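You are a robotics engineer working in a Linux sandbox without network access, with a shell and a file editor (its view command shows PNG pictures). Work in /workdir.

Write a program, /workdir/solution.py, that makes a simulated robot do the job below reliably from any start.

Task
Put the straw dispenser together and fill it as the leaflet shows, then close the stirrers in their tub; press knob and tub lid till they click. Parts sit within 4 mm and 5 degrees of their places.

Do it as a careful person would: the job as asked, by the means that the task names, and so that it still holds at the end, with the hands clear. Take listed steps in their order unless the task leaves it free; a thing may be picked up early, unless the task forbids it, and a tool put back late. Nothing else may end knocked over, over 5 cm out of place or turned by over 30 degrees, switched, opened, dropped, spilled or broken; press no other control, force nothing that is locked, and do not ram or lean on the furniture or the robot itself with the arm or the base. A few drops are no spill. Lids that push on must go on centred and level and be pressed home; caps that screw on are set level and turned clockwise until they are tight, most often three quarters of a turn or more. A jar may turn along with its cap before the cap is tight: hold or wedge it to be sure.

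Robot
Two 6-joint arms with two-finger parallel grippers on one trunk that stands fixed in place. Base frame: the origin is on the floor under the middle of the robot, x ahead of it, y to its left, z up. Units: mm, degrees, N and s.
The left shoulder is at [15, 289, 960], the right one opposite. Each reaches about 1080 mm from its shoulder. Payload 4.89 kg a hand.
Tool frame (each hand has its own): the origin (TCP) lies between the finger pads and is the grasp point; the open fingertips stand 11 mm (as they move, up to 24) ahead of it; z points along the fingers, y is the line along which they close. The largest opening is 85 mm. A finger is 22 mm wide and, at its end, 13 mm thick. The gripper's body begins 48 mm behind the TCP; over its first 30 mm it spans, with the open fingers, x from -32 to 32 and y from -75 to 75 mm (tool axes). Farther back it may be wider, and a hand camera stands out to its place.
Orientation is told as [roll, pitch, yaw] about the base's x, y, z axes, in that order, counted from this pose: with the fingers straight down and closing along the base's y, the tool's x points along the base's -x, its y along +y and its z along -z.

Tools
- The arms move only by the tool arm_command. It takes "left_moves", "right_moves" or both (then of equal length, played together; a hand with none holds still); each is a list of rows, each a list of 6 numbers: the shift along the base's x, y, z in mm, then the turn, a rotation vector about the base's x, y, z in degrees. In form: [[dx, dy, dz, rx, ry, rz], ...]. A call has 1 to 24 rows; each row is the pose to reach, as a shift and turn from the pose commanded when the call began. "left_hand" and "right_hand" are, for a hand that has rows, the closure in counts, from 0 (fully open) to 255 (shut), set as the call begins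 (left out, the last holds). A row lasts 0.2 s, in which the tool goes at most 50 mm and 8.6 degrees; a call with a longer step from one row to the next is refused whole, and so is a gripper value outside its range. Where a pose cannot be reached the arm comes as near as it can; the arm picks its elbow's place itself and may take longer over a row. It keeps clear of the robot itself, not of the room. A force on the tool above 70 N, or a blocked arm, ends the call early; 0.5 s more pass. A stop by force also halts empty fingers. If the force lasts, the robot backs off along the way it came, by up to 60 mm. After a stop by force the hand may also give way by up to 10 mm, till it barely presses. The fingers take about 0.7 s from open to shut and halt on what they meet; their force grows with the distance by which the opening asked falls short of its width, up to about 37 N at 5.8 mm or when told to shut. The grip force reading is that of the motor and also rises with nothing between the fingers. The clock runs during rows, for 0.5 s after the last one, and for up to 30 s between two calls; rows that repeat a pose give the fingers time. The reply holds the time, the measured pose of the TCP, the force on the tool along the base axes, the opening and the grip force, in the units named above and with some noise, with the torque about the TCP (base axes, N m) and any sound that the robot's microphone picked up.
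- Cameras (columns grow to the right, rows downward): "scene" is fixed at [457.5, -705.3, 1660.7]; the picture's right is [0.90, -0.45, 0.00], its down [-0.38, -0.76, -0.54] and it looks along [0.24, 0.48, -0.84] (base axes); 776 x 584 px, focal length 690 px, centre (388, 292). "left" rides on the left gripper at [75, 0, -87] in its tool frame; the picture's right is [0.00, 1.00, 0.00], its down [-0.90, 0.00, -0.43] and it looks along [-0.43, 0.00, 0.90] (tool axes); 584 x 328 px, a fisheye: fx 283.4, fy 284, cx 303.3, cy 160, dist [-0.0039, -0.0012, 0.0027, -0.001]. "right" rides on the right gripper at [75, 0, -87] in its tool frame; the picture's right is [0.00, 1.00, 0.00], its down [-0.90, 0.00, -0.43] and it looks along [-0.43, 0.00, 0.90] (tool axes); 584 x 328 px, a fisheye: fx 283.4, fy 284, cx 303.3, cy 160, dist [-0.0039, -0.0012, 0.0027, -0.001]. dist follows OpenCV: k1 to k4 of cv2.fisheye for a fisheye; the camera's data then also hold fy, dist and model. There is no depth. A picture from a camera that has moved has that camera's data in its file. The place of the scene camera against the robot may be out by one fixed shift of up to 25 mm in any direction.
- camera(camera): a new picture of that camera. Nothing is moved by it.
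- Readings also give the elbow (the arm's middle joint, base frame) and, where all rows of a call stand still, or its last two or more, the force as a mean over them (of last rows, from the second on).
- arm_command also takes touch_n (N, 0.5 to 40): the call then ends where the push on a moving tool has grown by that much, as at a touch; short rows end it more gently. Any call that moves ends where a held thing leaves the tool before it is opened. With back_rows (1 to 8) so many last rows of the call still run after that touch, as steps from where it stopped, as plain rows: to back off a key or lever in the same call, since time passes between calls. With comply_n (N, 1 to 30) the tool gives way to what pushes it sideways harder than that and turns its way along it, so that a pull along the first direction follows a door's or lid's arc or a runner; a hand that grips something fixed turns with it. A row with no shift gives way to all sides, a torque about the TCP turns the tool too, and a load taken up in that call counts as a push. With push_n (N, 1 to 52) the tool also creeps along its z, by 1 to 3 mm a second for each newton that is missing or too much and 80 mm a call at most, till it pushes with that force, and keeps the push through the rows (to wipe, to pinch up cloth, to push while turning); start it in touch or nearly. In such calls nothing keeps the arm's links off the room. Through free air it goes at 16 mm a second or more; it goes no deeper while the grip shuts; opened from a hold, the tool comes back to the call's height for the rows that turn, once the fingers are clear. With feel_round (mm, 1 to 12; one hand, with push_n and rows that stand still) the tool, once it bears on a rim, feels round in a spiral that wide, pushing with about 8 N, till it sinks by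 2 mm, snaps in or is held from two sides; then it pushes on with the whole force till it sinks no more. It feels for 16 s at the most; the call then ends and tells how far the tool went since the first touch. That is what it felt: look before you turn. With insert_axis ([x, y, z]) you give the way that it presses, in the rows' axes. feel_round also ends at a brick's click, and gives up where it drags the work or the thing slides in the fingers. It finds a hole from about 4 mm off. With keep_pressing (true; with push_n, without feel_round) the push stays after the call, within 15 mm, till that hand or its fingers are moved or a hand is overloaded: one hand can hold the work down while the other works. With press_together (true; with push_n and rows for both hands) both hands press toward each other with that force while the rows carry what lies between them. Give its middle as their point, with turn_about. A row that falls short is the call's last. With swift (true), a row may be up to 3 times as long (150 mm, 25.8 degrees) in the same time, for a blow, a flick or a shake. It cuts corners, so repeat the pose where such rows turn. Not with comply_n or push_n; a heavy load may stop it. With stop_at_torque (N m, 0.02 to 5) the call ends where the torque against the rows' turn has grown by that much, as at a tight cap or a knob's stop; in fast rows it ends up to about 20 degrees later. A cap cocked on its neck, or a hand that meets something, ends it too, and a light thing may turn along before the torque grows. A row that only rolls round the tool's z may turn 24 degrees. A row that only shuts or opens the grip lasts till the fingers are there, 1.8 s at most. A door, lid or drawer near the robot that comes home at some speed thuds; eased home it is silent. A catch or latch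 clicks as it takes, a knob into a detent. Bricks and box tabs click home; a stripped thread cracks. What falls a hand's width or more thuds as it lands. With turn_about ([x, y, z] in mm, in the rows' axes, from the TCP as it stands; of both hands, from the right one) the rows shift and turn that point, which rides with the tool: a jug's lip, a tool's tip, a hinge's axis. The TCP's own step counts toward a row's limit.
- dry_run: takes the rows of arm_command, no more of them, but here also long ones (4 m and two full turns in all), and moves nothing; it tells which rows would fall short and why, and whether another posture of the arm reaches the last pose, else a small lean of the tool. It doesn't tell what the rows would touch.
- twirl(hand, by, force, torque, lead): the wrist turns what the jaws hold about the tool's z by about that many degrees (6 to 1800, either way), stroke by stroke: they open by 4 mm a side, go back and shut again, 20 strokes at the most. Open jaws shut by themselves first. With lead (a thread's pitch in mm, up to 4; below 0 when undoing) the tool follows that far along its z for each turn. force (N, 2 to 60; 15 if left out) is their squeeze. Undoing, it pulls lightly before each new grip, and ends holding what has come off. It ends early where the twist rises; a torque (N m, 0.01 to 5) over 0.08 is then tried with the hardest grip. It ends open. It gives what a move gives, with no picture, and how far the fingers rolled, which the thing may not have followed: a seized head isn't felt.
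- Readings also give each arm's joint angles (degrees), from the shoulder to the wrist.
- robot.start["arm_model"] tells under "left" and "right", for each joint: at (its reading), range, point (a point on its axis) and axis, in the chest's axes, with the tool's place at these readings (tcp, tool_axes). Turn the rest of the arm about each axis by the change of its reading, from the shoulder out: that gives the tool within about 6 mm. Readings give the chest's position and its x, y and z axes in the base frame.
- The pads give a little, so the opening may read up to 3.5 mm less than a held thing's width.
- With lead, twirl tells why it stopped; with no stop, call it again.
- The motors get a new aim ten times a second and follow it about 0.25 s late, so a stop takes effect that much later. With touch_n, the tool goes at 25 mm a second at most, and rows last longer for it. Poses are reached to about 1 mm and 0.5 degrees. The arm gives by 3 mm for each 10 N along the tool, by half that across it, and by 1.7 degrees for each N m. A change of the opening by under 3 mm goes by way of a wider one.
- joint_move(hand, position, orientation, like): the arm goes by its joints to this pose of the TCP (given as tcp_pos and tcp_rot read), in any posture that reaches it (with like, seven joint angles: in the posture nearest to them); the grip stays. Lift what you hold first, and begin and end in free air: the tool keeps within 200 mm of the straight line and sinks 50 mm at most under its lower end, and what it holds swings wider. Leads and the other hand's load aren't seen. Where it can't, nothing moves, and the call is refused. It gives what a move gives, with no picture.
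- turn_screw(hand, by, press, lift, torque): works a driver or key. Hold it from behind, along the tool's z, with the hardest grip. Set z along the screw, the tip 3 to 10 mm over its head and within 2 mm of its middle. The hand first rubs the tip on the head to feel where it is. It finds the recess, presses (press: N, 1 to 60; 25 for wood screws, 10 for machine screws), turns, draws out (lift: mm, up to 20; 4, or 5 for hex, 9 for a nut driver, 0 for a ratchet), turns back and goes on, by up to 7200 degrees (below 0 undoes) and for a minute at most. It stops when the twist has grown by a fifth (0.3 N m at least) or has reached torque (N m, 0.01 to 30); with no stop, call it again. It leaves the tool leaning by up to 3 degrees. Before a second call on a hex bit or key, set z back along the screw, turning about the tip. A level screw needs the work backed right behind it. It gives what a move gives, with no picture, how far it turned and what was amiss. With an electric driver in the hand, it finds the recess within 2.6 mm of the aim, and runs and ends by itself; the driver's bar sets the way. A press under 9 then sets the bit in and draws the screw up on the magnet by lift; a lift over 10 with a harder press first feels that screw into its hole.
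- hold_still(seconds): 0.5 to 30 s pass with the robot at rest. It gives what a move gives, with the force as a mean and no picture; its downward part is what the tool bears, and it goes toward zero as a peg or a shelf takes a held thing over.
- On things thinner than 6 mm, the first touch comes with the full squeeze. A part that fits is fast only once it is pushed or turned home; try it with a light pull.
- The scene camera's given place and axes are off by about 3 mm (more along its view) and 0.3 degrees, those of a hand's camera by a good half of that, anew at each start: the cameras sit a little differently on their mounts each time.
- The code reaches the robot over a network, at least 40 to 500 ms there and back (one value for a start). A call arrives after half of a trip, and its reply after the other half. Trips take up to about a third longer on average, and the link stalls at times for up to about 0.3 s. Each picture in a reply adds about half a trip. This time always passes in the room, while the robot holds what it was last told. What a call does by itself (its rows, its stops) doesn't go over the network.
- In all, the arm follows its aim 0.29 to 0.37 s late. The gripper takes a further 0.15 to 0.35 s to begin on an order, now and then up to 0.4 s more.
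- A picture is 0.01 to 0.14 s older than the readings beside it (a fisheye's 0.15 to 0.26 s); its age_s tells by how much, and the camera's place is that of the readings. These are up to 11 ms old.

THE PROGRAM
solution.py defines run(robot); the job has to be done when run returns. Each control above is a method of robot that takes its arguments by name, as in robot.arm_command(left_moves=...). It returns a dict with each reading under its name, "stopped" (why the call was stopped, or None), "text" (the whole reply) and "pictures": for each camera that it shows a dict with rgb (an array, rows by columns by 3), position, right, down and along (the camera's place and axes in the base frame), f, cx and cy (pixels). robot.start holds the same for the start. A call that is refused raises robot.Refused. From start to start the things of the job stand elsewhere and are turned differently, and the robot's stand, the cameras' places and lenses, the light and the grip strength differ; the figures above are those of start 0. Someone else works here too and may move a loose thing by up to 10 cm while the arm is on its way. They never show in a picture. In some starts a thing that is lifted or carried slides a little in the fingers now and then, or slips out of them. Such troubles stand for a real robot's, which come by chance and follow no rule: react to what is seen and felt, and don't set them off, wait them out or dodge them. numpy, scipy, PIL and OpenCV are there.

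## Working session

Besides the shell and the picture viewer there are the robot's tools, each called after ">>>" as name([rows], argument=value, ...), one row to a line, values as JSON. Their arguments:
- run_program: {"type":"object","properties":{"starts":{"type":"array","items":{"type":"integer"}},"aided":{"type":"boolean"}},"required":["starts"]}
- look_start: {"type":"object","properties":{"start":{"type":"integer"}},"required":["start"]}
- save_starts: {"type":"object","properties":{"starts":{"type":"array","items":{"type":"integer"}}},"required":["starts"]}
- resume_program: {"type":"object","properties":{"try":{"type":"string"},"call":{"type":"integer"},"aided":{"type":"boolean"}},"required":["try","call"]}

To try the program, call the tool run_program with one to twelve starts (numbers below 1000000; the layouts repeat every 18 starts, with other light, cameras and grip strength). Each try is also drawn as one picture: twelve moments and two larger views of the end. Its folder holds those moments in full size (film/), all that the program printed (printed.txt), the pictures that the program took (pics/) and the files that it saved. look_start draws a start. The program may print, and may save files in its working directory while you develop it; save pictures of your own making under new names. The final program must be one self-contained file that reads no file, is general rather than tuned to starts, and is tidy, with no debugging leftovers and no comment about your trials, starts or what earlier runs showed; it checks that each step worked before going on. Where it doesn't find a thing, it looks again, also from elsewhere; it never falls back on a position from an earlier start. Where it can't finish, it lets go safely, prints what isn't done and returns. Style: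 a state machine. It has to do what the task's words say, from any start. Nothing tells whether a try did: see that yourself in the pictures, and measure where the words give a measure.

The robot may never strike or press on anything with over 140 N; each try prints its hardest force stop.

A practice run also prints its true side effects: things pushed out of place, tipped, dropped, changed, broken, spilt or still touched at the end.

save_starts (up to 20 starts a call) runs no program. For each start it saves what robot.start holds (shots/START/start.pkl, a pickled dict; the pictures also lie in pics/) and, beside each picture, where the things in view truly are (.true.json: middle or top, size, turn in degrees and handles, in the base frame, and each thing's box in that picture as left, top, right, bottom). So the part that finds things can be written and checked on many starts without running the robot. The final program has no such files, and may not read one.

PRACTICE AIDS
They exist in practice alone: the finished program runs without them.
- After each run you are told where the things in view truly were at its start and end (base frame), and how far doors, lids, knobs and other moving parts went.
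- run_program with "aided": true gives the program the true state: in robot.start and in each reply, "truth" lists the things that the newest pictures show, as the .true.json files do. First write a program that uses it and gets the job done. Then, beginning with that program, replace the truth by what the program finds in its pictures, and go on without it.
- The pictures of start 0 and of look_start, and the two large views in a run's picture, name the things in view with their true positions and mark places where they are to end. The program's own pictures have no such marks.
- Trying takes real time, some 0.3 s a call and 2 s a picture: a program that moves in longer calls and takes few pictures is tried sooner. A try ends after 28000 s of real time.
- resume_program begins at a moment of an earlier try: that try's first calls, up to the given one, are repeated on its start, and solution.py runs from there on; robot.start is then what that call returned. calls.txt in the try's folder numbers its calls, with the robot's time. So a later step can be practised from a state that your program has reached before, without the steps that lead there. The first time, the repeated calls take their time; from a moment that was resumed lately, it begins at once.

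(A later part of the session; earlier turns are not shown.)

```bash
cd /workdir && cat src/20_shapes.py; cat dev/trace.py dev/stopknob.py dev/build.sh /tmp/m2.py /tmp/m1.py
```

```text
# ---------------------------------------------------------------- what the things look like
# An outline is a table with a row for each edge point: its place, the edge's direction,
# a point on the inner side, and the colour step expected inwards (zero: any step will do).

ANY = (0.0, 0.0, 0.0)
DARK = (-0.15, -0.65, -0.2)
LIGHT = (0.4, 0.3, 0.3)
RED = (1.0, -0.5, -0.5)
YELLOW = (0.0, 1.0, -1.0)
TEAL = (-1.0, 0.3, 0.3)


def edge_rows(points, directions, inside, colour):
    rows = np.empty((len(points), 12))
    rows[:, :3], rows[:, 3:6], rows[:, 6:9], rows[:, 9:] = points, directions, inside, colour
    return rows


def line(a, b, colour=ANY, inwards=(0, 0, 0), pitch=5.0):
    a, b = np.array(a, float), np.array(b, float)
    count = max(2, int(norm(b - a) / pitch))
    points = a + (b - a) * ((np.arange(count) + 1) / (count + 1))[:, None]
    return edge_rows(points, unit(b - a), points + inwards, colour)


def circle(centre, radius, axis=Z, colour=ANY, pitch=3.0):
    u = unit(np.cross(axis, Y))
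    v = np.cross(axis, u)
    angle = np.linspace(0, 2 * np.pi, max(12, int(2 * np.pi * radius / pitch)), endpoint=False)[:, None]
    points = centre + radius * (np.cos(angle) * u + np.sin(angle) * v)
    return edge_rows(points, np.cos(angle) * v - np.sin(angle) * u, centre, colour)


def barrel(a, b, radius, eye, colour=ANY, radius_b=None, pitch=4.0, ends=(True, True)):
    """Silhouette of a cylinder or cone from a to b."""
    a, b = np.array(a, float), np.array(b, float)
    radius_b = radius_b or radius
    axis = unit(b - a)
    slope = (radius_b - radius) / norm(b - a)
    along = (eye - a) @ axis
    across = eye - a - along * axis
    edges = [np.empty((0, 12))]
    cos = (radius + slope * along) / (norm(across) + 1e-6)
    if abs(cos) < 1:
        for side in (1, -1):
            out = cos * unit(across) + side * np.sqrt(1 - cos * cos) * np.cross(axis, unit(across))
            edges.append(line(a + radius * out, b + radius_b * out, colour, -out, pitch))
    for centre, r, sign, wanted in ((a, radius, -1, ends[0]), (b, radius_b, 1, ends[1])):
        if wanted:
            rim = circle(centre, r, axis, colour, min(pitch, 3.0))
            wall_seen = np.sum((unit(rim[:, :3] - centre) - slope * axis) * (eye - rim[:, :3]), 1) > 0
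            rim[:, 6:9] = (a + b) / 2
            edges.append(rim[wall_seen != (sign * (eye - centre) @ axis > 0)])
    return np.vstack(edges)


def block(low, high, eye, colour=ANY, pitch=5.0, corner=0.0):
    """Silhouette of a box."""
    bounds = np.array([low, high], float)
    seen = np.array([eye < bounds[0], eye > bounds[1]])
    edges = [np.empty((0, 12))]
    for k, m, n in itertools.product(range(3), range(2), range(2)):
        i, j = (k + 1) % 3, (k + 2) % 3
        if seen[m, i] != seen[n, j] and bounds[1, k] - bounds[0, k] > 2 * corner + 2:
            ends, inwards = np.empty((2, 3)), np.zeros(3)
            ends[:, k], ends[:, i], ends[:, j] = bounds[:, k] + [corner, -corner], bounds[m, i], bounds[n, j]
            inwards[i], inwards[j] = 1 - 2 * m, 1 - 2 * n
            edges.append(line(*ends, colour, inwards, pitch))
    return np.vstack(edges)


def case_outline(eye):
    """Origin: on the table under the middle of the roller; x to the knob, y to the back."""
    edges = [line([-208, y, 6], [121, y, 6], pitch=7) for y in (-63.3, 61.9)]
    edges += [line([x, -63, 6], [x, 62, 6]) for x in (-208.8, 121.3)]
    edges += [line([-112, y, 124.5], [112, y, 124.5], pitch=7) for y in (52.7, 54.9)]
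    edges += [circle([-173, 13, 37], r, pitch=5) for r in (24.1, 26.1)]
    edges.append(line([-112, 52.7, 77.8], [112, 52.7, 77.8], DARK, -Y - Z))
    if eye[1] > 16 - 0.55 * (eye[2] - 57):
        edges.append(line([-112, 16, 57], [112, 16, 57], DARK, Y))
    for side in (1, -1):
        mirror = np.array([side, 1, 1])
        pieces = [([112, 16, 57], [112, 52.7, 77.8], DARK, -side * X), ([118, 54.9, 6], [118, 54.9, 124.5])]
        for x in (112, 118):
            pieces += [([x, 8.5, 124.5], [x, 53, 124.5]), ([x, -26, 124.5], [x, -8.5, 124.5]),
                       ([x, -27.8, 6], [x, -27.8, 123]), ([x, -4.45, 41], [x, -4.45, 117]),
                       ([x, 4.45, 41], [x, 4.45, 117])]
        pieces += [([112, y, 124.5], [118, y, 124.5], ANY, (0, 0, 0), 1.5) for y in (-8.5, 8.5)]
        for y, out in ((-23.4, -1), (-11.8, 1)):
            x = 112 if (eye[1] - y) * out > 0 else 108
            pieces.append(([x, y, 38], [x, y, 117], DARK, -out * Y))
        edges += [line(mirror * a, mirror * b, *rest) for a, b, *rest in pieces]
    return np.vstack(edges)


def case_solids():
    solids = [((-208.8, -63.3, 0), (121.3, 61.9, 8)), ((-118, 52.7, 0), (118, 54.9, 124.5))]
    for x, channel in ((-118, -112), (112, 108)):
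        solids += [((x, -27.8, 0), (x + 6, -4.5, 124)), ((x, 4.5, 0), (x + 6, 54.9, 124.5)),
                   ((x, -5, 0), (x + 6, 5, 40.4)), ((channel, -23.4, 36), (channel + 4, -11.8, 118))]
    ramp = shift(0, 16, 57) @ turn(x=29.5)
    return solids + [((-112, 0, -6), (112, 42, 0), ramp), ((-191, -5, 0), (-155, 31, 37))]


def trough_outline(eye):
    """From above, its inner walls show better than its foot, which blends with its shadow."""
    edges = [block((-103.1, -28.4, 0.5), (103.1, 28.4, 16.7), eye, DARK, pitch=3, corner=7.5)]
    if norm(eye) < 190:
        edges += [line([-96, 26.5 * side, 16.7], [96, 26.5 * side, 16.7], DARK, -side * Y, 3)
                  for side in (1, -1) if eye[1] * side < 10]
    elif eye[2] > norm(eye[:2]):
        edges = [edges[0][edges[0][:, 2] > 16]]
        for out, half, run, pitch in ((X, 101.3, 19 * Y, 2), (Y, 25.7, 94 * X, 3)):
            edges += [line(half * way + 2 * Z - run, half * way + 2 * Z + run, DARK, Z + way, pitch)
                      for way in (out, -out) if (half - eye @ way) / eye[2] > norm(eye) / 1000]
    return np.vstack(edges)


def roller_outline(eye):
    return np.vstack([barrel(-107.3 * X, 107.3 * X, 14.6, eye, DARK, pitch=5),
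                      barrel(113 * X, 121 * X, 3.9, eye, ANY, pitch=3, ends=(False, False)),
                      barrel(-121 * X, -113 * X, 3.9, eye, ANY, pitch=3, ends=(False, False))])


def long_axle_outline(eye):
    """Only a view from abeam tells it from the edge of the board."""
    rows = barrel(120 * X, 131 * X, 3.9, eye, LIGHT, pitch=1, ends=(False, False))
    return rows if abs(eye[0]) < 140 else rows[:0]


def knob_outline(eye):
    """The bore opens towards -x."""
    edges = [barrel(-6.6 * X, 7.4 * X, 15, eye, RED, pitch=2)]
    for x in (-6.6, 7.4):
        rim = circle(x * X, 15, X, RED, 2)
        rim[:, 6:9] = rim[:, :3] * [0, 1, 1]
        faces = np.sum(rim[:, 6:9] * (eye - rim[:, :3]), 1) > 0
        edges = [edges[0][np.abs(edges[0][:, 0] - x) > 0.01]] + edges[1:] + [rim[faces]]
    if unit(eye + 11.6 * X)[0] < -0.3:
        edges.append(circle(-11.6 * X, 4.6, X, DARK, 1.5))
    dark = barrel(-11.6 * X, 11 * X, 15, eye, DARK, pitch=2.5)
    return np.vstack(edges + [dark[np.abs(dark[:, 0] - 0.4) > 8]])


def window_outline(eye):
    """Only the dark bar at its top shows well; its short ends get as much say as they need.
    From close above, the bar may be lighter than the inside of the case."""
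    coarse, fine = (block((-99.7, -2.9, 72), (99.7, 2.9, 83), eye, DARK, pitch) for pitch in (3, 1))
    rows = np.vstack([coarse[coarse[:, 3] > 0.5], fine[fine[:, 3] < 0.5]])
    if 2.5 * abs(eye[1]) < eye[2] - 83 < 400:
        rows[rows[:, 2] > 82.9, 9:] = ANY
    return rows


def pane_outline(eye):
    """The window lying down, when its clear pane shows faintly."""
    corners = [(-111, 0, 72), (-111, 0, 0), (111, 0, 0), (111, 0, 72)]
    return np.vstack([window_outline(eye)] + [line(a, b, pitch=4) for a, b in zip(corners, corners[1:])])


def straw_outline(eye):
    return barrel(-98.5 * X, 98.5 * X, 5, eye, YELLOW)


def cover_outline(eye):
    edges = [barrel(35 * Z, 46 * Z, 11.8, eye, DARK, pitch=1.5)]
    across = np.linspace(-1, 1, 21)
    arch = np.c_[0 * across, 45.5 * across, 25 - 11.5 * across ** 2]
    slope = unit(np.gradient(arch, axis=0))
    seen = arch[np.cross(slope, eye - arch)[:, 0] > 0]
    edges += [line(point - 121 * X, point + 121 * X) for point in (*seen[:1], *seen[-1:])]
    for side in (1, -1):
        edges.append(edge_rows(arch[1:-1] + 121.5 * side * X, slope[1:-1], 0, ANY))
        if eye[1] * side > 54:
            edges.append(line([-121, 45.5 * side, 0], [121, 45.5 * side, 0]))
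        if eye[0] * side > 122:
            edges.append(line([121.5 * side, -45.5, 0], [121.5 * side, 45.5, 0]))
    return np.vstack(edges)


def hollow_outline(eye):
    """The cover overturned."""
    edges = [barrel(35 * Z, 46 * Z, 11.8, eye, DARK, pitch=1.5)] if abs(eye[1]) > -1.3 * eye[2] else []
    for side in (1, -1):
        edges += [line([-121, 46 * side, z], [121, 46 * side, z]) for z in ((0, 13) if abs(eye[1]) > 70 else (0,))]
        edges.append(line([121.5 * side, -46, 0], [121.5 * side, 46, 0], pitch=2))
    return np.vstack(edges)


def tub_outline(eye):
    return np.vstack([barrel(0 * Z, 114 * Z, 20.7, eye, radius_b=25.2, ends=(False, False)),
                      circle(118 * Z, 25.8, pitch=2), circle(0.5 * Z, 20.7, pitch=4)])


def bundle_outline(eye):
    abeam = abs(unit(eye - 57 * Z)[2]) < 0.45
    rows = barrel((0 if abeam else 18) * Z, 114 * Z, 11.8, eye, RED, pitch=2.5, ends=(abeam, True))
    return rows[(rows[:, 2] < 40) | (rows[:, 2] > 74)]


def lid_outline(eye):
    return circle(12 * Z, 29.2, Z, LIGHT)


def board_outline(eye):
    return block((-159.5, -134.5, 0.5), (159.5, 134.5, 7.5), eye, TEAL, pitch=8, corner=6)


def leaflet_outline(eye):
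    """Origin: the middle of its foot; x away from the robot."""
    top = np.array([138.0, 0, 263])
    edges = [line(-210 * Y + Z, 210 * Y + Z), line(top - 210 * Y, top + 210 * Y)]
    return np.vstack(edges + [line(y * Y, top + y * Y) for y in (-210, 210)])


def box(low, high, frame=np.eye(4)):
    """A solid: the pose of its middle and its half sizes."""
    low, high = np.array(low, float), np.array(high, float)
    return frame @ shift(*(low + high) / 2), (high - low) / 2


def round_solids(radius, low, high, frame=np.eye(4)):
    half = 0.92 * radius, 0.39 * radius
    return [((-half[0], -half[1], low), (half[0], half[1], high), frame @ turn(z=angle)) for angle in (0, 45, 90, 135)]


def tube_solids(radius, low, high):
    stave = (radius - 3, -0.4 * radius, low), (radius, 0.4 * radius, high)
    return [(*stave, turn(z=angle)) for angle in range(0, 360, 45)]


def wire(solids, pitch):
    """Points along the edges of solids."""
    points = []
    for frame, half in solids:
        for k, a, b in itertools.product(range(3), (-1, 1), (-1, 1)):
            run = np.linspace(-1, 1, int(2 * half[k] / pitch) + 2)
            points.append(place(frame, np.roll(np.c_[run, a + 0 * run, b + 0 * run], k, 1) * half))
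    return np.unique(np.vstack(points).round(1), axis=0)


def moved(T, solids):
    return [(T @ frame, half) for frame, half in solids]


def gap(these, those, enough=30.0):
    """A lower bound on the distance between two sets of solids, by separating axes."""
    (A, a), (B, b) = ([np.array(column) for column in zip(*solids)] for solids in (these, those))
    offset = B[None, :, :3, 3] - A[:, None, :3, 3]
    A, B = A[:, :3, :3].transpose(0, 2, 1), B[:, :3, :3].transpose(0, 2, 1)
    extent = (np.abs(A) * a[..., None]).sum(1)[:, None] + (np.abs(B) * b[..., None]).sum(1)
    i, j = np.nonzero((np.abs(offset) - extent).max(-1) < enough)
    axes = np.concatenate([A[i], B[j], unit(np.cross(A[i, :, None], B[j, None]).reshape(-1, 9, 3))], 1)
    spans = np.concatenate([A[i] * a[i, :, None], B[j] * b[j, :, None]], 1)
    distance = np.abs(axes @ offset[i, j, :, None])[..., 0] - np.abs(axes @ spans.transpose(0, 2, 1)).sum(-1)
    return distance.max(1).min(initial=enough)


# How a thing may lie once it has toppled: pairs of attitude and level, its play then, its outline if that differs,
# and the turns that then leave it as good as it was.
Fallen = collections.namedtuple("Fallen", "postures play outline turns", defaults=[None, [np.eye(4)]])


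class Shape:
    """levels: heights at which its origin may rest. play: how far a first sighting may be off in each freedom.
    period: the turn about z after which it is the same (0: round). two_ended: it looks much the same turned about.
    telltale: a piece of its outline that only one of its ends has. slim: it looks much the same shifted along itself.
    sole: half sizes of a flat underside, whose height and slant follow from the planks that it lies on.
    rolls: for what is round about x, the angles about it at which it may as well be taken to lie."""

    def __init__(self, outline, solids, levels, play, period=360, two_ended=False, telltale=None, slim=False,
                 hides_itself=False, fallen=None, sole=None, rolls=()):
        self.outline, self.solids = outline, [box(*solid) for solid in solids]
        self.levels, self.play, self.fallen = levels, np.array(play, float), fallen
        self.period, self.two_ended, self.telltale, self.slim = period, two_ended, telltale, slim
        self.lookalikes = [turn(z=180)] * two_ended + [shift(x) for x in (-15, -7, 0, 7, 15)] * slim
        self.sole, self.planks, self.rolls = sole, [], rolls
        self.hiders = self.solids if hides_itself else []
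        self.corners = wire(self.solids, 500)
        self.middle = (self.corners.min(0) + self.corners.max(0)) / 2
        self.radius = norm(self.corners[:, :2]).max()

    def toppled(self, T):
        return self.fallen is not None and lean(T) > 45

    def play_at(self, T):
        return np.array(self.fallen.play, float) if self.toppled(T) else self.play

    def outline_at(self, T):
        return self.toppled(T) and self.fallen.outline or self.outline

    def laid(self, T):
        """The pose in which it comes to lie at this spot."""
        if self.sole is None:
            return T
        flat = shift(*T[:2, 3]) @ turn(z=heading(T))
        grid = np.mgrid[-1:1:81j, -1:1:21j, 1:2].reshape(3, -1).T * [*self.sole, 1]
        ground = np.full(len(grid), TABLE)
        for frame, half in self.planks:
            ground[np.all(np.abs(place(inv(frame) @ flat, grid)[:, :2]) < half[:2] - 1, 1)] = BOARD
        along, across, height = optimize.linprog(Z, -grid, -ground, bounds=(None, None)).x
        return flat @ shift(z=height) @ turn(np.degrees(across), -np.degrees(along))

    def twins(self, T):
        """The poses in which it takes up the same room and serves as well."""
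        turns = self.fallen.turns if self.toppled(T) else [turn(x=angle) for angle in (0, *self.rolls)]
        return [T @ U @ turn(z=angle) for U in turns for angle in range(0, 360, self.period or 30)]


def gap_between(A, B, shape):
    """How far apart two poses of a shape are at its rim, leaving out turns that do not show."""
    period = 180 if shape.two_ended else shape.period or 1e-6
    turned = abs((heading(A) - heading(B) + period / 2) % period - period / 2)
    return norm((A - B)[:2, 3]) + np.radians(turned) * shape.radius


LYING = turn(y=90)
FLAT = (4, 4, 0, 0, 0, 2)
PLANK = (-160, -135, 0), (160, 135, 8)
SHAPES = {
    "case": Shape(case_outline, case_solids(), [TABLE], FLAT, hides_itself=True),
    "trough": Shape(trough_outline, [((-104, -29, 0), (104, 29, 2)), ((-104, -29, 0), (104, -26, 17)),
                                     ((-104, 26, 0), (104, 29, 17)), ((-104, -29, 0), (-101, 29, 17)),
                                     ((101, -29, 0), (104, 29, 17))], [TABLE + 5], (4, 4, 0.4, 0.2, 0.2, 3), 180,
                    slim=True, sole=(101, 26.5)),
    "roller": Shape(roller_outline, round_solids(15, -108, 108, LYING) + [((-122, -3, -3), (134, 3, 3))],
                    [BOARD + 19, BOARD + 11], (4, 4, 2, 0, 1, 3), two_ended=True, telltale=long_axle_outline),
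    "knob": Shape(knob_outline, round_solids(15, -12, 12, LYING), [BOARD + 16.5, TABLE + 15], (4, 4, 1, 0, 1, 10),
                  two_ended=True, rolls=(-12, 12, -22, 22),
                  fallen=Fallen([(turn(y=-90), TABLE + 16)], (3, 4, 4, 0, 1, 1),
                                turns=[turn(x=angle) for angle in range(0, 360, 30)])),
    "window": Shape(window_outline, [((-111, -1.5, 0), (111, 1.5, 83)), ((-100, -3, 72), (100, 3, 83))],
                    [BOARD + 1], (4, 4, 1.5, 0.3, 0.3, 3), 180, slim=True,
                    fallen=Fallen([(turn(x=90), BOARD), (turn(x=103), BOARD + 21), (turn(x=75), BOARD + 1)],
                                  (4, 4, 4, 4, 3, 2), pane_outline)),
    "straw": Shape(straw_outline, round_solids(5, -98.5, 98.5, LYING), [BOARD + 19, BOARD + 1], (4, 4, 3, 0, 1, 3), 180,
                   slim=True),
    "cover": Shape(cover_outline, [((-121.5, -46, 0), (121.5, 46, 13)), ((-121.5, -36, 0), (121.5, 36, 19)),
                                   ((-121.5, -22, 0), (121.5, 22, 24.5))] + round_solids(12, 35, 46),
                   [TABLE + 6], (4, 4, 3, 4, 4, 4), 180,
                   fallen=Fallen([(turn(x=137), TABLE + 45), (turn(x=180), TABLE + 50)], (4, 4, 4, 5, 3, 3),
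                                 hollow_outline)),
    "tub": Shape(tub_outline, round_solids(23, 0, 60) + tube_solids(25, 60, 118), [BOARD], (4, 4, 2, 0.5, 0.5, 0), 0,
                 fallen=Fallen([(turn(y=87.5), TABLE + 25)], (3, 4, 4, 4, 2, 0))),
    "bundle": Shape(bundle_outline, round_solids(12, 0, 114), [BOARD + 1], (4, 4, 1.5, 0.5, 0.5, 0), 0,
                    fallen=Fallen([(LYING, TABLE + 16)], (3, 4, 4, 4, 2, 0), turns=[np.eye(4), shift(z=114) @ DOWN])),
    "lid": Shape(lid_outline, round_solids(29.5, 0, 12), [TABLE + 6], (4, 4, 3, 8, 8, 0), 0),
    "board 1": Shape(board_outline, [PLANK] + [((-98, y, 0), (76, y + 17, 28)) for y in (-80, 63)], [TABLE], FLAT, 180),
    "board 2": Shape(board_outline, [PLANK] + [((6, y, 0), (24, y + 18, 32)) for y in (-87, 69)]
                     + round_solids(20, 0, 32, shift(-95)), [TABLE], FLAT, 180),
    "leaflet": Shape(leaflet_outline, [((0, -212, 0), (60, 212, 299), turn(y=27.7))], [TABLE], FLAT),
}


def fingertip(opening):
    """How far the fingertips stand ahead of the TCP."""
    return np.sqrt(57.2 ** 2 - (opening / 2 - 5.5) ** 2) - 32.7


@functools.lru_cache(None)
def hand_solids(opening):
    """The gripper in its tool frame."""
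    pad, tip = opening / 2, fingertip(opening)
    link = np.degrees(np.arcsin((pad - 5.5) / 57.2))
    finger = [((-11, pad, tip - 38), (11, pad + 6.5, tip)), ((-11, pad + 6, tip - 40), (11, pad + 13, tip - 6)),
              ((-13, pad + 2, tip - 57), (13, pad + 31, tip - 41)), ((-13, 59, -93), (13, 76, -35)),
              ((-19, -7, -6), (19, 7, 58), shift(0, 13, -81) @ turn(x=-link))]
    solids = [box(*b) for b in finger]
    body = [((-16, -22, -100), (16, 22, -49)), ((-20, -60, -100), (20, 60, -75)), ((-55, -18, -122), (-30, 18, -83)),
            ((-14, -17, -27), (14, 17, -1), shift(75, 0, -87) @ turn(y=-25.5))]
    return solids + moved(turn(z=180), solids) + [box(*b) for b in body + round_solids(38, -145, -99)]


# ---- development tracing (not part of the final program)
import pickle, os, sys, time, traceback, warnings
warnings.filterwarnings("ignore","Gimbal")
np.set_printoptions(precision=1, suppress=True, linewidth=200)
LOG=open('trace.txt','w',buffering=1)
def log(*a): print(*a,file=LOG)
def fmt(T):
    e=Rotation.from_matrix(T[:3,:3]).as_euler('xyz',degrees=True); return '[%.1f %.1f %.1f|%.1f %.1f %.1f]'%(*T[:3,3],*e)
KNOWN=('tcp_pos','tcp_rot','ft_force','wrist_torque','opening:','finger_force','joint angles','elbow','chest','joints allow','mean','truth')
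TRUE={'case':'case','trough':'trough','roller':'grooved','knob':'knob','window':'window','straw':'jumbo','cover':'cover','tub':'stirrer tub','bundle':'bundle','lid':'tub lid'}
class Spy:
    def __init__(s,robot): s.robot=robot; s.start=robot.start; s.n=0; s.Refused=robot.Refused; s.job=None; s.shots={}; s.last={}
    def __getattr__(s,name):
        def f(**k):
            s.n+=1; r=getattr(s.robot,name)(**k); j=s.job; cell=j.cell
            if name=='camera':
                a=cell.arms[k['camera']]; p=dict(r['pictures'][k['camera']]); png=cv2.imencode('.png',p.pop('rgb'))[1]
                s.shots[s.n]=dict(pic=p,png=png,side=a.side,tool=a.tool,opening=a.opening,truth=r.get('truth'),mount=a.lens.mount.copy(),white=a.lens.white,poses=dict(cell.poses),fitted=dict(cell.fitted),grasp=a.grasp,load=a.load,name=j.name,state=s.state)
                o=''; a=j.arm
                for t in r.get('truth') or []:
                    c=np.array(t['centre'])
                    if TRUE.get(j.name.split()[0],'#') in t['name'] and 'board' not in t['name']:
                        if a.load and norm(c-a.tool[:3,3])<120: o+=f" T-inhand {place(inv(a.held),c)} yaw {t['yaw']-heading(a.held):.0f} tilt {t['tilt']}"
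                        elif s.state=='check' and 'case' in cell.poses and norm(c-cell.poses['case'][:3,3])<260: o+=f" T-case {place(inv(cell.poses['case']),c)} yaw {t['yaw']-heading(cell.poses['case']):.0f} tilt {t['tilt']}"
                        elif j.name in cell.poses and norm(c-cell.poses[j.name][:3,3])<150 and 'jumbo' not in t['name']: o+=f" T-lying {place(inv(cell.poses[j.name]),c)} yaw {t['yaw']-heading(cell.poses[j.name]):.0f} tilt {t['tilt']}"
                    if 'jumbo' not in t['name']:
                        if t['name'] in s.last and norm(c-s.last[t['name']])>6 and TRUE.get(j.name.split()[0],'#') not in t['name']: o+=f" MOVED {t['name']} {c-s.last[t['name']]}"
                        s.last[t['name']]=c
                log(f"  {s.n} pic {k['camera']}",o)
            else:
                h='left' if 'left_moves' in k else 'right' if 'right_moves' in k else k.get('hand',j.arm.side)
                ex=[l[:90] for l in r['text'].split('\n') if l and not any(w in l for w in KNOWN) and not l.startswith('t:')]
                old=cell.readings; cell.readings=r; a=cell.arms[h]; C=cell.poses.get('case',np.eye(4))
                if ex or 'touch_n' in k or s.state not in('survey','locate','choose'):
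                    log(f"  {s.n} t{r['t']:.0f} {h[0]}{len(k.get(h+'_moves',[]))}{'T' if 'touch_n' in k else ''}",fmt(inv(C)@a.held) if a.load else fmt(inv(C)@a.tool@DOWN),f"F{C[:3,:3].T@np.array(r[h+'_ft_force'])} M{(C[:3,:3].T@np.array(r[h+'_wrist_torque'])*100).round().astype(int)} o{r[h+'_opening']} g{r[h+'_finger_force']}",*ex)
                cell.readings=old
            return r
        return f
_SH={id(v.outline):k for k,v in SHAPES.items()}
def _traced(fn):
    def g(shape,guess,views,*a,**k):
        f=fn(shape,guess,views,*a,**k); who=sys._getframe(1).f_code.co_name
        if who not in('track','find','pin_down','refine_either_way','g','<listcomp>') and not (who=='case_views' and len(views)==1 and 'pivot' in k and max(np.abs(step_between(guess,f.pose)[:3]))<1.5): log(f'    {fn.__name__}@{who} {_SH.get(id(shape.outline))} x{len(views)} d{fmt(inv(guess)@f.pose)} share {f.share:.2f} merit {f.merit:.0f}')
        return f
    return g
refine=_traced(refine); refine_either_way=_traced(refine_either_way); pin_down=_traced(pin_down)
_track=track
def track(shape,guess,*a,**k):
    f=_track(shape,guess,*a,**k)
    if sys._getframe(1).f_code.co_name!='align': log('    tracked',fmt(inv(guess)@f.pose),round(f.share,2))
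    return f
_find=find
def find(shape,views,*a,**k):
    F=_find(shape,views,*a,**k)
    if sys._getframe(1).f_code.co_name!='confirm' or shape.outline is not case_outline: log(f'    find {_SH.get(id(shape.outline))}',*[f'{fmt(f.pose)}{f.share:.2f}' for f in F[:4 if shape.outline is straw_outline else 2]])
    return F
def _state(name):
    fn=getattr(Job,name)
    def g(self):
        spy=self.cell.robot; outer='run' in(sys._getframe(1).f_code.co_name,sys._getframe(2).f_code.co_name if sys._getframe(1).f_code.co_name=='_stop' else 0)
        if outer:
            spy.state=name; log(f'== {name} {self.name} n{spy.n} t{self.cell.readings["t"]:.0f} cpu{time.process_time():.0f}')
            if name in('choose','recover','carry'):
                self.cell.robot=None; pickle.dump((spy.n,name,{k:v for k,v in vars(self).items() if k not in('cell','arm','views','plan')},tuple(self.plan._replace(then=self.plan.then and tuple(self.plan.then))),self.arm.side,self.cell.poses,self.cell.fitted,{s:(a.aim,a.load,a.grasp,vars(a.lens),a.open_view and {k:v for k,v in vars(a.open_view).items() if k not in('image','lens','free')}|{'free':cv2.imencode('.png',a.open_view.free.astype(np.uint8))[1]}) for s,a in self.cell.arms.items()}),open(f'state_{spy.n}.pkl','wb')); self.cell.robot=spy
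        g0=self.arm.grasp
        try: r=fn(self)
        except Trouble as t: log('!! TROUBLE',t); raise
        if name=='align': log('    slid',fmt(inv(self.arm.grasp)@g0),'watched',self.watched,'obs',fmt(inv(self.cell.poses['case'])@self.cell.other(self.arm).tool@DOWN))
        if name=='choose' and self.plan.side: log('    plan',self.plan.side,round(self.plan.cost),fmt(self.plan.hold@DOWN),self.plan.drop,'HOME' if self.plan.home is not None else '',self.plan.then and 'THEN '+fmt(self.plan.then.pose)+fmt(self.plan.then.hold@DOWN) or '')
        return r
    g.__name__=name; setattr(Job,name,g)
for _n in 'survey arrange choose locate pick carry align insert release check recover finish give_up'.split()+[n for n in('press','centre','thread','put_back','hand_over','tick_off') if hasattr(Job,n)]: _state(_n)
def run(robot):
    spy=Spy(robot); job=Job(spy); spy.job=job; spy.state=''
    try:
        if robot.start['t']>0:
            n,name,D,pl,side,job.cell.poses,job.cell.fitted,A=pickle.load(open(open('/workdir/dev/resume.txt').read().strip(),'rb'))
            spy.n=n; vars(job).update(D); job.plan=Plan(*pl); job.plan=job.plan._replace(then=job.plan.then and Plan(*job.plan.then)); job.arm=job.cell.arms[side]
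            for s,a in job.cell.arms.items(): a.aim,a.load,a.grasp,L,W=A[s]; vars(a.lens).update(L); a.open_view=View.__new__(View); vars(a.open_view).update(W,lens=a.lens,free=cv2.imdecode(W['free'],0).astype(np.float32))
            for b in BOARDS: job.cell.poses[b]=job.cell.poses[b]@turn(z=180*(job.cell.poses[b][0,0]<0))
            if not job.homes:
                import glob; d=os.path.dirname(open('/workdir/dev/resume.txt').read().strip()); job.homes=pickle.load(open(min(glob.glob(d+'/state_*'),key=lambda f:int(f.split('_')[-1][:-4])),'rb'))[5]
            first=[getattr(job,name)]; survey=job.survey
            def start():
                del job.survey; return first[0]
            job.survey=start
        job.run()
    except Exception: log(traceback.format_exc()); raise
    finally: pickle.dump(spy.shots,open('shots.pkl','wb'))


PATIENCE = 4
_choose = Job.choose
def _stop(self):
    return None if self.name == "window" else _choose(self)
_stop.__name__ = "choose"
Job.choose = _stop
Job.give_up = lambda self: None
#!/bin/bash
# build.sh [extra files]: src/* plus extras -> solution.py
cd /workdir; cat src/*.py "$@" > solution.py; python3 -m py_compile solution.py && wc -l solution.py
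exec(open('/workdir/dev/lib.py').read())
def tcase(D):
    t=[t for t in D['truth'] if t['name']=='dispenser case']
    if t: t=t[0]; return shift(*t['centre'][:2],TABLE)@turn(z=t['yaw'])@shift(43.75,0.7,0)
for run in sys.argv[1:]:
    S=shots(run); print(run)
    for n,D in S.items():
        if D['truth'] and D['state'] in('align','check','choose') and D['side']=='right' and tcase(D) is not None:
            C=tcase(D); o=f"{n} {D['state']} {D['name']} est case in true {fmt(inv(C)@D['poses']['case'])}"
            for t in D['truth']:
                if D['name']=='knob' and ('knob' in t['name'] or 'grooved' in t['name']): o+=f" {t['name'][-4:]} {place(inv(C),np.array(t['centre']))}"
            print(o)
print([t for t in D['truth'] if 'case' in t['name']])
exec(open('/workdir/dev/lib.py').read())
for run in RUNS('046','043','042','040'):
    S=shots(run); m={}
    for n,D in S.items(): m[D['side']]=D['mount']
    print(run,'R',m['right'],'L',m['left']); _S.clear()
```

```bash
cd /workdir && ls runs | tail -20; cat dev/lib.py; awk '/== choose knob/,0' runs/046_start3012/trace.txt | head -120 | cut -c1-220
```

```text
044_start2017
044_start2018
044_start2019
044_start2020
044_start2021
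045_start3012
045_start3013
045_start3014
045_start3015
045_start3016
045_start3017
045_start3018
045_start3019
045_start3020
045_start3021
045_start3022
045_start3023
046_start3012
046_start3014
046_start3019
import glob,pickle,json,sys,os
exec(''.join(open(f).read() for f in sorted(glob.glob('/workdir/src/*.py'))))
np.set_printoptions(precision=2,suppress=True,linewidth=170)
CAM=shift(75,0,-87); CAM[:3,:3]=np.array([[0,1,0],[-0.903,0,-0.4297],[-0.4297,0,0.903]]).T
def oldview(f,lens,opening=85):
    P=pickle.load(open(f+'.pkl','rb'))['pic']; G=shift(*P['position']); G[:3,:3]=np.c_[P['right'],P['down'],P['along']]
    return View(P,lens,G@inv(CAM),opening)
def draw(view,items,scale=1.5,blockers=()):
    im=np.clip(view.image[...,::-1]*0.8,0,1)**0.7*255; im=im*(0.75+0.25*view.free[...,None]); im[...,0]+=20*(1-view.free)
    im=cv2.resize(np.clip(im,0,255).astype(np.uint8),None,fx=scale,fy=scale,interpolation=cv2.INTER_CUBIC)
    for sh,T in items:
        rows=view.edges(sh,T,blockers)
        if not len(rows): continue
        uv,n,d,s=match_edges(view,rows,1.5)
        for p,dd,ss in zip(uv,d,s): cv2.circle(im,(int(p[0]*scale*8-4),int(p[1]*scale*8-4)),7,(0,255,0) if ss>0 and abs(dd)<0.9 else (0,0,255),-1,cv2.LINE_AA,3)
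    return np.ascontiguousarray(im[::-1,::-1])
def grid(ims,cols,out='/workdir/v/a.png'):
    H=max(i.shape[0] for i in ims); W=max(i.shape[1] for i in ims); M=np.zeros((H*(-(-len(ims)//cols)),W*cols,3),np.uint8)
    for k,i in enumerate(ims): M[k//cols*H:k//cols*H+i.shape[0],k%cols*W:k%cols*W+i.shape[1]]=i
    cv2.imwrite(out,M)
def fmt(T):
    e=Rotation.from_matrix(T[:3,:3]).as_euler('xyz',degrees=True); return '[%.1f %.1f %.1f|%.1f %.1f %.1f]'%(*T[:3,3],*e)
def snapview(f,lens=None):
    D=pickle.load(open(f+'.pkl','rb'))
    if lens is None: lens=Lens(); lens.mount=D['mount']; lens.white=D['white']
    return View(D['pic'],lens,D['tool'],round(D['opening'])),D
def ortho(v,C,o,u,w,ur,vr,s=9,gain=1.3,step=5):
    U,W=np.meshgrid(np.arange(ur[0],ur[1],1/s),np.arange(vr[1],vr[0],-1/s))
    P=place(C,np.array(o,float)+U[...,None]*u+W[...,None]*w)
    im=cv2.remap(v.image,(v.project(P)-.5).astype(np.float32),None,cv2.INTER_CUBIC)[...,::-1]
    im=np.ascontiguousarray((np.clip(im*gain,0,1)**.6*255).astype(np.uint8))
    for b in range(vr[0],vr[1],step):
        y=int((vr[1]-b)*s); cv2.line(im,(0,y),(8,y),(0,0,255)); cv2.putText(im,str(b),(10,y+4),0,.4,(0,0,255))
        for a in range(ur[0],ur[1],step): cv2.circle(im,(int((a-ur[0])*s),y),1,(0,0,255),-1)
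    for b in range(ur[0],ur[1],step):
        y=int((b-ur[0])*s); cv2.line(im,(y,0),(y,8),(0,0,255)); cv2.putText(im,str(b),(y-8,20),0,.4,(0,0,255))
    cv2.putText(im,str(place(inv(C),v.frame[:3,3]).round())+str(o),(60,50),0,.5,(255,0,0))
    return im
from PIL import Image
_S={}
def shots(run):
    if run not in _S: _S[run]=pickle.load(open(f'/workdir/runs/{run}/shots.pkl','rb'))
    return _S[run]
def shot(run,n,lens=None):
    S=shots(run); D=S[n]; pic=dict(D['pic'])
    if 'png' in D: pic['rgb']=cv2.imdecode(D['png'],1)
    else:
        F=[f for f in sorted(glob.glob(f'/workdir/runs/{run}/pics/*.png')) if '/000_' not in f]
        pic['rgb']=np.array(Image.open(F[sorted(S).index(n)]).convert('RGB'))
    if lens is None: lens=Lens(); lens.mount=D['mount']; lens.white=D['white']
    return View(pic,lens,D['tool'],round(D['opening'])),D
def load(f):
    n,name,D,pl,side,poses,fitted,A=pickle.load(open(f,'rb'))
    cell=Cell.__new__(Cell); cell.readings={}; cell.poses=poses; cell.fitted=fitted
    for h in MIRRORS:
        T=A[h][0]; cell.readings.update({h+'_tcp_pos':T[:3,3].tolist(),h+'_tcp_rot':Rotation.from_matrix((T@inv(DOWN))[:3,:3]).as_euler('xyz',degrees=True).tolist(),h+'_opening':part_of(A[h][1]).width if A[h][1] else 85,h+'_joint angles':np.insert(joints_for(h,T),2,0).tolist()})
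    cell.arms={h:Arm(cell,h) for h in MIRRORS}
    for h,a in cell.arms.items(): a.aim,a.load,a.grasp=A[h][:3]
    return cell,cell.arms[side]
def zoom(v,sh,T,s=4,pad=12,bl=(),dots=True):
    uv=v.project(place(T,sh.corners)); lo=np.clip(uv.min(0)-pad,0,None).astype(int); hi=np.minimum(uv.max(0)+pad,[584,328]).astype(int)
    im=draw(v,[(sh,T)] if dots else [],s,bl)[::-1,::-1]
    return im[lo[1]*s:hi[1]*s,lo[0]*s:hi[0]*s][::-1,::-1]
TRUE={'case':'case','trough':'trough','roller':'grooved','knob':'knob','window':'window','straw':'jumbo','cover':'cover','tub':'stirrer tub','bundle':'bundle','lid':'tub lid'}
CENTRE={'roller':(6,0,0),'trough':(0,0,8.5),'window':(0,0,41.5),'cover':(0,0,23),'tub':(0,0,59),'bundle':(0,0,57),'lid':(0,0,6),'knob':(0,0,0),'straw':(0,0,0)}
def truth_near(Ds,name,T):
    k=name.split()[0]; c=place(T,np.array(CENTRE[k],float)); L=[t for D in Ds for t in D['truth'] or [] if TRUE[k] in t['name'] and 'board' not in t['name']]
    return (min((np.array(t['centre']) for t in L),key=lambda p:norm(p-c))-c) if L else np.full(3,np.nan)
def hand(D): return moved(D['tool'],hand_solids(round(D['opening'])))+arm_solids(D['side'],joints_for(D['side'],D['tool']) if joints_for(D['side'],D['tool']) is not None else np.zeros(6))
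def fakecell(D):
    cell=Cell.__new__(Cell); cell.poses=dict(D['poses']); cell.fitted=dict(D['fitted']); return cell
def pairs(run,state):
    S=shots(run); ns=[n for n,d in S.items() if d['state']==state]; k=0
    while k<len(ns)-1:
        a,b=ns[k:k+2]
        if b-a<=4 and S[a]['side']!=S[b]['side']:
            (v,D),(w,E)=shot(run,a),shot(run,b); v.others=hand(E) if b-a==1 else []; w.others=hand(D); cell=fakecell(D); sh=cell.shape('case')
            bl=cell.blockers('case')+(moved(D['tool']@inv(D['grasp']),shape_of(D['name']).solids) if D['load'] else [])
            case=cell.poses['case']=refine(sh,cell.poses['case'],[v,w],CASE_PLAY,bl,ROUGH).pose
            yield a,cell,[u.displaced(case@inv(refine(sh,case,[u],CAMERA_PLAY,bl,pivot=inv(case)@u.frame).pose)) for u in (v,w)],D,E; k+=2
        else: k+=1
RUNS=lambda *p:[os.path.basename(d) for q in p for d in sorted(glob.glob(f'/workdir/runs/{q}*'))]
def aligns(*kinds):
    for f in sorted(glob.glob('/tmp/al/*.pkl')):
        for a in pickle.load(open(f,'rb')):
            if kinds and a['name'] not in kinds: continue
            V=[]
            for pic,png,m,w,tool,given,o,others in a['views']:
                L=Lens(); L.mount,L.white=m,w; pic=dict(pic,rgb=cv2.imdecode(png,1),position=given[:3,3],right=given[:3,0],down=given[:3,1],along=given[:3,2]); V.append(View(pic,L,tool,o,others))
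            yield a,V
def checks(*kinds,part=(0,1)):
    for f in sorted(glob.glob('/tmp/ck/*.pkl'))[part[0]::part[1]]:
        seen=set()
        for a in pickle.load(open(f,'rb')):
            if kinds and a['name'] not in kinds or a['name'] in seen: continue
            V=[]; seen.add(a['name'])
            for pic,png,m,w,tool,given,o,others in a['views']:
                L=Lens(); L.mount,L.white=m,w; pic=dict(pic,rgb=cv2.imdecode(png,1),position=given[:3,3],right=given[:3,0],down=given[:3,1],along=given[:3,2]); V.append(View(pic,L,tool,o,others))
            yield a,fakecell(a),V
def dev(a,b,sh):
    m=shift(*sh.middle); return step_between(np.eye(4),inv(a@m)@b@m)
def plain(run):
    """camera call number -> (side, picture) of a run without trace"""
    ns=[int(l.split()[0]) for l in open(f'/workdir/runs/{run}/calls.txt') if 'camera' in l]
    F=[f for f in sorted(glob.glob(f'/workdir/runs/{run}/pics/*.png'),key=lambda f:int(os.path.basename(f).split('_')[0])) if '/000_' not in f]
    return dict(zip(ns,F))
def pview(f,lenses,opening=85):
    P=json.load(open(f[:-4]+'.json')); P['rgb']=np.array(Image.open(f).convert('RGB')); G=shift(*P['position']); G[:3,:3]=np.c_[P['right'],P['down'],P['along']]
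    return View(P,lenses['left' if 'left' in f else 'right'],G@inv(CAM),opening)
def locates(*kinds,part=(0,1)):
    for f in sorted(glob.glob('/tmp/lc/*.pkl'))[part[0]::part[1]]:
        for a in pickle.load(open(f,'rb')):
            if kinds and a['name'].split()[0] not in kinds: continue
            V=[]
            for D in a['shots']:
                L=Lens(); L.mount,L.white=D['mount'],D['white']; V.append(View(dict(D['pic'],rgb=cv2.imdecode(D['png'],1)),L,D['tool'],round(D['opening'])))
            yield a,fakecell(a),V
== choose knob n99 t242 cpu111
    plan right 35 [7.1 0.0 19.4|0.0 12.0 0.0] 0  
== locate knob n99 t242 cpu112
  102 pic right  T-lying [ 2.4 -0.3  2.4] yaw 91 tilt 90
  104 pic right  T-lying [ 2.4 -0.3  2.4] yaw 91 tilt 90
    pin_down@locate knob x2 d[-0.2 -3.4 1.4|0.0 0.2 1.2] share 0.94 merit 95
    find knob [629.5 -353.4 765.2|0.0 0.3 -88.4]0.95
    plan right 31 [7.1 0.0 19.4|0.0 12.0 0.0] 0  
== pick knob n104 t256 cpu114
  105 t261 r15 [312.7 -128.5 86.7|-0.2 12.1 3.5] F[-0.4 -0.  -0. ] M[-2  0  2] o44.0 g0.1
  106 pic right  T-lying [2.7 3.1 1.1] yaw 90 tilt 90
    refine@pick knob x1 d[0.0 5.1 0.1|-0.0 0.0 -0.1] share 0.93 merit 52
    refine@pick knob x3 d[0.0 -0.0 0.5|-0.0 0.0 -0.3] share 0.70 merit 81
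  107 t263 r3 [312.9 -128.5 87.6|-0.2 12.1 3.6] F[-0.3  0.1 -0.8] M[ 0  3 -1] o44.0 g0.1
  108 t264 r3 [313.7 -128.1 87.5|-0.2 12.1 3.5] F[ 0.6  0.4 -0.3] M[-3 -1 -1] o44.0 g0.0
  109 t266 r3 [312.5 -127.9 87.6|0.3 12.0 3.3] F[-0.5  0.4  0.2] M[ 2 -1  1] o44.0 g0.2
  110 t269 r12T [302.4 -127.8 45.0|0.3 12.0 3.3] F[ 1.  -0.2 -0.9] M[ 1 -2  1] o44.0 g0.2
  111 t270 r3 [302.5 -126.5 46.2|0.6 12.0 3.3] F[-0.2  3.1  1.8] M[9 2 1] o28.9 g21.2
  112 t272 r7 [296.2 -128.4 57.9|0.3 0.0 3.2] F[-0.3 -0.3  0.5] M[-1  2 -3] o28.9 g22.1
== carry knob n112 t272 cpu115
  113 t276 r16 [155.1 0.4 47.6|-0.0 -0.0 -0.2] F[-0.3  0.4 -0.6] M[-1  0 -1] o28.9 g21.9
== align knob n113 t276 cpu115
  114 pic right  T-inhand [ 2.7 -0.5  0.4] yaw 90 tilt 90
  115 t281 l17 [-35.8 -204.2 183.2|-0.0 -45.9 47.3] F[0.1 0.  0.5] M[3 5 0] o85.1 g0.1
  116 pic left  T-inhand [ 2.7 -0.5  0.3] yaw 90 tilt 90
    refine@case_views case x2 d[0.4 -0.7 0.0|0.0 0.0 0.2] share 0.74 merit 196
  117 t286 r3 [155.4 0.9 47.2|0.1 -0.3 -0.1] F[-0.1 -0.5  0.1] M[0 2 2] o28.9 g21.2
  118 t287 r3 [155.8 0.3 46.4|0.2 0.1 -0.1] F[-0.2  0.4  0.2] M[-2 -1  4] o28.9 g22.0
    slid [-1.3 1.7 1.2|-0.2 -0.3 0.1] watched True obs [-36.9 -203.3 183.4|-0.0 -45.9 47.1]
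== insert knob n118 t287 cpu118
  119 t289 r8T [144.0 0.2 46.5|0.2 -0.3 -0.2] F[ 0.2 -0.2  0.2] M[ 0 -1  3] o28.9 g21.7 stopped in row 5 (right hand): the force on the tool changed by as much as was asked; the 
!! TROUBLE it caught 11.9 mm short of its seat
== recover knob n119 t289 cpu118
  120 t290 r4 [156.2 -0.5 46.2|-0.2 0.0 -0.2] F[-0.1 -0.  -1.1] M[-1  4  5] o28.9 g21.9
== carry knob n120 t290 cpu118
== align knob n120 t290 cpu118
  121 pic right  T-inhand [ 1.2 -1.4  1.8] yaw 92 tilt 90
  122 pic left  T-inhand [ 1.2 -1.4  1.8] yaw 92 tilt 90
    refine@case_views case x2 d[-1.0 -0.1 0.0|0.0 0.0 -0.4] share 0.73 merit 186
  123 t295 r3 [156.9 -0.6 46.8|0.3 0.4 -0.2] F[-0.5  0.8  0.1] M[-1 -4  0] o28.9 g21.6
  124 t296 r3 [156.3 -0.1 46.8|-0.1 0.0 0.2] F[ 0.  -0.1  0.1] M[-1 -1  0] o28.9 g21.3
    slid [-0.1 1.0 0.4|-0.1 0.7 0.4] watched True obs [-34.4 -203.5 183.4|-0.0 -45.9 47.5]
== insert knob n124 t296 cpu121
  125 t298 r8T [142.6 0.2 47.2|-0.1 -0.4 0.0] F[-0.2 -0.  -1.2] M[ 2 -4 -3] o28.9 g21.8 stopped in row 5 (right hand): the force on the tool changed by as much as was asked; the 
!! TROUBLE it caught 10.4 mm short of its seat
== recover knob n125 t298 cpu121
  126 t299 r4 [156.7 0.2 47.0|-0.1 -0.5 0.0] F[-0.2  1.4  0.2] M[-1 -1 -1] o28.9 g21.4
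== carry knob n126 t299 cpu121
== align knob n126 t299 cpu121
  127 pic right  T-inhand [ 1.8 -2.8  2.9] yaw 87 tilt 89
  128 pic left  T-inhand [ 1.8 -2.8  2.9] yaw 87 tilt 89
    refine@case_views case x2 d[-1.6 -0.0 0.0|0.0 0.0 -0.1] share 0.58 merit 102
    refine@case_views case x1 d[-1.7 -0.8 0.4|0.0 0.1 0.1] share 0.76 merit 171
  129 t304 r3 [156.8 2.0 46.0|-0.1 -0.4 0.1] F[-0.3 -0.  -0.2] M[-1  0 -3] o28.9 g22.3
  130 t305 r3 [156.0 1.4 46.1|0.2 -0.0 0.1] F[ 0.8  0.1 -0.8] M[ 2 -1  4] o28.9 g22.1
    slid [0.3 -0.2 -0.9|0.0 0.1 0.1] watched True obs [-32.4 -203.5 183.4|-0.0 -45.9 47.6]
== insert knob n130 t305 cpu125
  131 t307 r8T [141.0 0.4 45.1|0.2 -0.0 0.1] F[ 0.5 -0.2 -0.8] M[ 2 -4  0] o28.9 g22.1 stopped in row 6 (right hand): the force on the tool changed by as much as was asked; the 
!! TROUBLE it caught 9.0 mm short of its seat
== recover knob n131 t307 cpu125
  132 t308 r4 [155.7 0.4 46.1|0.2 -0.0 0.1] F[-0.1  0.1  0.8] M[-1  2 -1] o28.9 g21.8
== carry knob n132 t308 cpu125
== align knob n132 t308 cpu125
  133 pic right  T-inhand [ 2.4 -2.7  0.9] yaw 88 tilt 89
  134 pic left  T-inhand [ 2.4 -2.7  0.9] yaw 88 tilt 89
    refine@case_views case x2 d[-0.9 1.2 -0.0|-0.0 0.0 0.6] share 0.61 merit 117
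  135 t313 r3 [156.4 -0.9 46.0|-0.0 0.2 -0.1] F[-0.2  0.2  0.6] M[ 0  0 -2] o28.9 g21.9
    slid [-0.1 -0.5 -0.0|0.1 -0.2 -0.4] watched True obs [-33.5 -204.4 183.4|-0.0 -45.9 47.0]
== insert knob n135 t313 cpu128
  136 t315 r8T [138.9 -0.9 45.5|-0.1 -0.2 -0.1] F[-0.4 -0.2  0.7] M[-1 -4 -1] o28.9 g22.1 stopped in row 7 (right hand): the force on the tool changed by as much as was asked; the 
!! TROUBLE it caught 6.8 mm short of its seat
```

```bash
cd /workdir && OMP_NUM_THREADS=1 python3 /tmp/m1.py 2>&1 | tail -40; OMP_NUM_THREADS=1 python3 /tmp/m2.py 046_start3012 046_start3014 046_start3019 | cut -c1-200
```

```text
046_start3012 R [ 0.97 -0.22 -2.96  0.08 -0.06  0.02] L [-0.89  1.04 -0.73  0.07  0.01  0.14]
046_start3014 R [ 2.56  1.09 -0.3  -0.03 -0.25 -0.06] L [-0.61  1.23  2.21  0.38 -0.01 -0.14]
046_start3019 R [ 0.93  0.57  1.39  0.07 -0.01  0.08] L [ 1.02  0.12  1.89  0.2   0.07 -0.01]
043_start182 R [ 2.01  0.43 -1.79  0.    0.06  0.05] L [0.19 1.28 0.76 0.21 0.1  0.06]
043_start185 R [-0.14 -0.48  0.21 -0.18  0.11  0.25] L [ 0.15  0.38  1.23 -0.31  0.09 -0.12]
043_start191 R [ 0.48 -1.35 -0.41  0.04 -0.2   0.13] L [ 1.02 -1.53  1.24 -0.14 -0.03  0.08]
043_start196 R [ 1.85 -0.97  0.56 -0.1   0.09 -0.11] L [ 1.21 -2.02  1.37 -0.02 -0.03 -0.12]
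042_start1001 R [-0.77  0.78 -3.41 -0.1  -0.25  0.07] L [ 0.22 -1.    2.2   0.07 -0.21  0.18]
042_start1006 R [-2.08  0.76  4.32  0.09  0.08  0.24] L [ 2.21  1.31 -4.59 -0.05  0.06 -0.11]
042_start1011 R [ 1.71 -0.12 -2.59 -0.23 -0.13  0.01] L [ 0.66  0.09  3.54 -0.06 -0.05  0.09]
040_start162 R [-0.28 -1.44  2.23  0.19 -0.1   0.08] L [-0.72 -1.11  1.33  0.06  0.05  0.02]
040_start163 R [ 1.8  -1.03  0.8   0.24 -0.23  0.2 ] L [ 2.98  0.24 -0.06  0.38 -0.02 -0.06]
040_start165 R [ 1.37 -1.43 -0.61 -0.14 -0.04  0.13] L [-0.62  1.12  0.38  0.04  0.06 -0.11]
040_start166 R [ 1.78 -1.66  0.57 -0.16 -0.22  0.15] L [ 0.74  0.98  1.24  0.19 -0.01  0.11]
040_start168 R [ 0.3   0.43 -0.48  0.07 -0.06  0.12] L [ 1.33  2.31 -0.53  0.36 -0.11  0.16]
040_start171 R [0.04 0.9  2.3  0.12 0.07 0.09] L [ 1.8  -0.61  0.69  0.14 -0.03 -0.21]
040_start172 R [ 0.03  0.8   1.5   0.15 -0.08  0.25] L [-0.29  0.32 -1.12  0.15 -0.1   0.05]
040_start174 R [-0.41  1.66  0.82  0.13  0.13  0.19] L [-0.9   0.64  1.5   0.3  -0.08  0.25]
040_start175 R [ 0.35 -0.22 -1.6   0.14  0.08 -0.1 ] L [ 0.68 -1.35  2.89  0.   -0.02 -0.09]
040_start177 R [ 0.54  1.56 -2.93  0.12  0.02  0.06] L [-0.45  0.34 -0.31  0.2   0.01  0.03]
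040_start178 R [-0.24  0.12 -2.95  0.02 -0.08 -0.03] L [-0.04 -1.51  1.22  0.   -0.03 -0.19]
040_start179 R [ 1.91  0.69 -1.5  -0.16  0.02  0.1 ] L [-0.6   0.59  0.22 -0.01 -0.06  0.26]
046_start3012
32 choose trough est case in true [-0.8 0.6 -0.0|-0.0 -0.0 0.1]
34 choose trough est case in true [-0.8 0.6 -0.0|-0.0 -0.0 0.1]
36 choose trough est case in true [-0.8 0.6 -0.0|-0.0 -0.0 0.1]
48 align trough est case in true [-2.6 -2.1 -0.0|0.0 -0.0 0.3]
55 align trough est case in true [-2.4 -1.0 -0.0|0.0 -0.0 0.5]
69 check trough est case in true [-1.1 0.3 -0.0|0.0 0.0 0.3]
85 align roller est case in true [-0.6 0.7 -0.0|0.0 0.0 0.2]
98 check roller est case in true [-0.8 1.1 -0.0|0.0 0.0 -0.3]
114 align knob est case in true [-1.5 2.1 -0.0|0.0 0.0 -0.3] ller [ 6.22  1.04 44.  ] knob [156.3    1.28  48.  ]
121 align knob est case in true [-0.1 1.3 -0.0|0.0 0.0 -0.1] ller [ 4.22  0.98 44.  ] knob [157.37  -0.68  48.  ]
127 align knob est case in true [2.0 1.4 -0.0|0.0 0.0 -0.5] ller [ 4.22  0.98 44.  ] knob [160.44  -2.58  50.  ]
133 align knob est case in true [4.4 0.5 -0.0|0.0 0.0 -0.6] ller [ 4.26 -0.02 44.  ] knob [162.47  -3.5   47.  ]
046_start3014
25 choose case est case in true [-2.1 -0.5 -0.0|0.0 -0.0 -0.2]
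27 choose case est case in true [-2.1 -0.5 -0.0|0.0 -0.0 -0.2]
29 choose case est case in true [-2.1 -0.5 -0.0|0.0 -0.0 -0.2]
105 align trough est case in true [-0.5 -1.2 -0.0|-0.0 -0.0 -0.2]
120 check trough est case in true [-0.4 -1.3 -0.0|-0.0 -0.0 -0.2]
135 align roller est case in true [-0.3 -1.4 -0.0|0.0 -0.0 -0.2]
147 check roller est case in true [-0.9 -1.7 -0.0|0.0 -0.0 -0.2]
161 align knob est case in true [-0.9 -1.5 0.0|0.0 -0.0 -0.3] ller [ 5.29 -0.52 44.  ] knob [155.52  -2.51  46.  ]
046_start3019
31 choose trough est case in true [-1.1 0.5 0.0|0.0 -0.0 0.3]
33 choose trough est case in true [-1.1 0.5 0.0|0.0 -0.0 0.3]
35 choose trough est case in true [-1.1 0.5 0.0|0.0 -0.0 0.3]
49 align trough est case in true [-0.6 -0.4 0.0|0.0 0.0 0.4]
63 check trough est case in true [-0.8 -0.4 0.0|0.0 0.0 0.2]
79 align roller est case in true [-0.4 -0.5 0.0|0.0 0.0 0.2]
91 check roller est case in true [-0.4 -0.5 0.0|0.0 0.0 0.4]
95 check roller est case in true [-0.4 -0.5 0.0|0.0 -0.0 0.4]
97 check roller est case in true [-0.4 -0.5 0.0|0.0 -0.0 0.4]
159 align knob est case in true [-1.0 -0.6 -0.0|0.0 -0.0 0.3] ller [ 6.24  0.06 44.  ] knob [153.88  -0.9   46.  ]
[{'name': 'dispenser case', 'centre': [594.0, -75.0, 802.0], 'size': [330.0, 126.0, 125.0], 'yaw': -54.0, 'tilt': 0, 'foot_top_z': [740.0, 865.0]}]
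```

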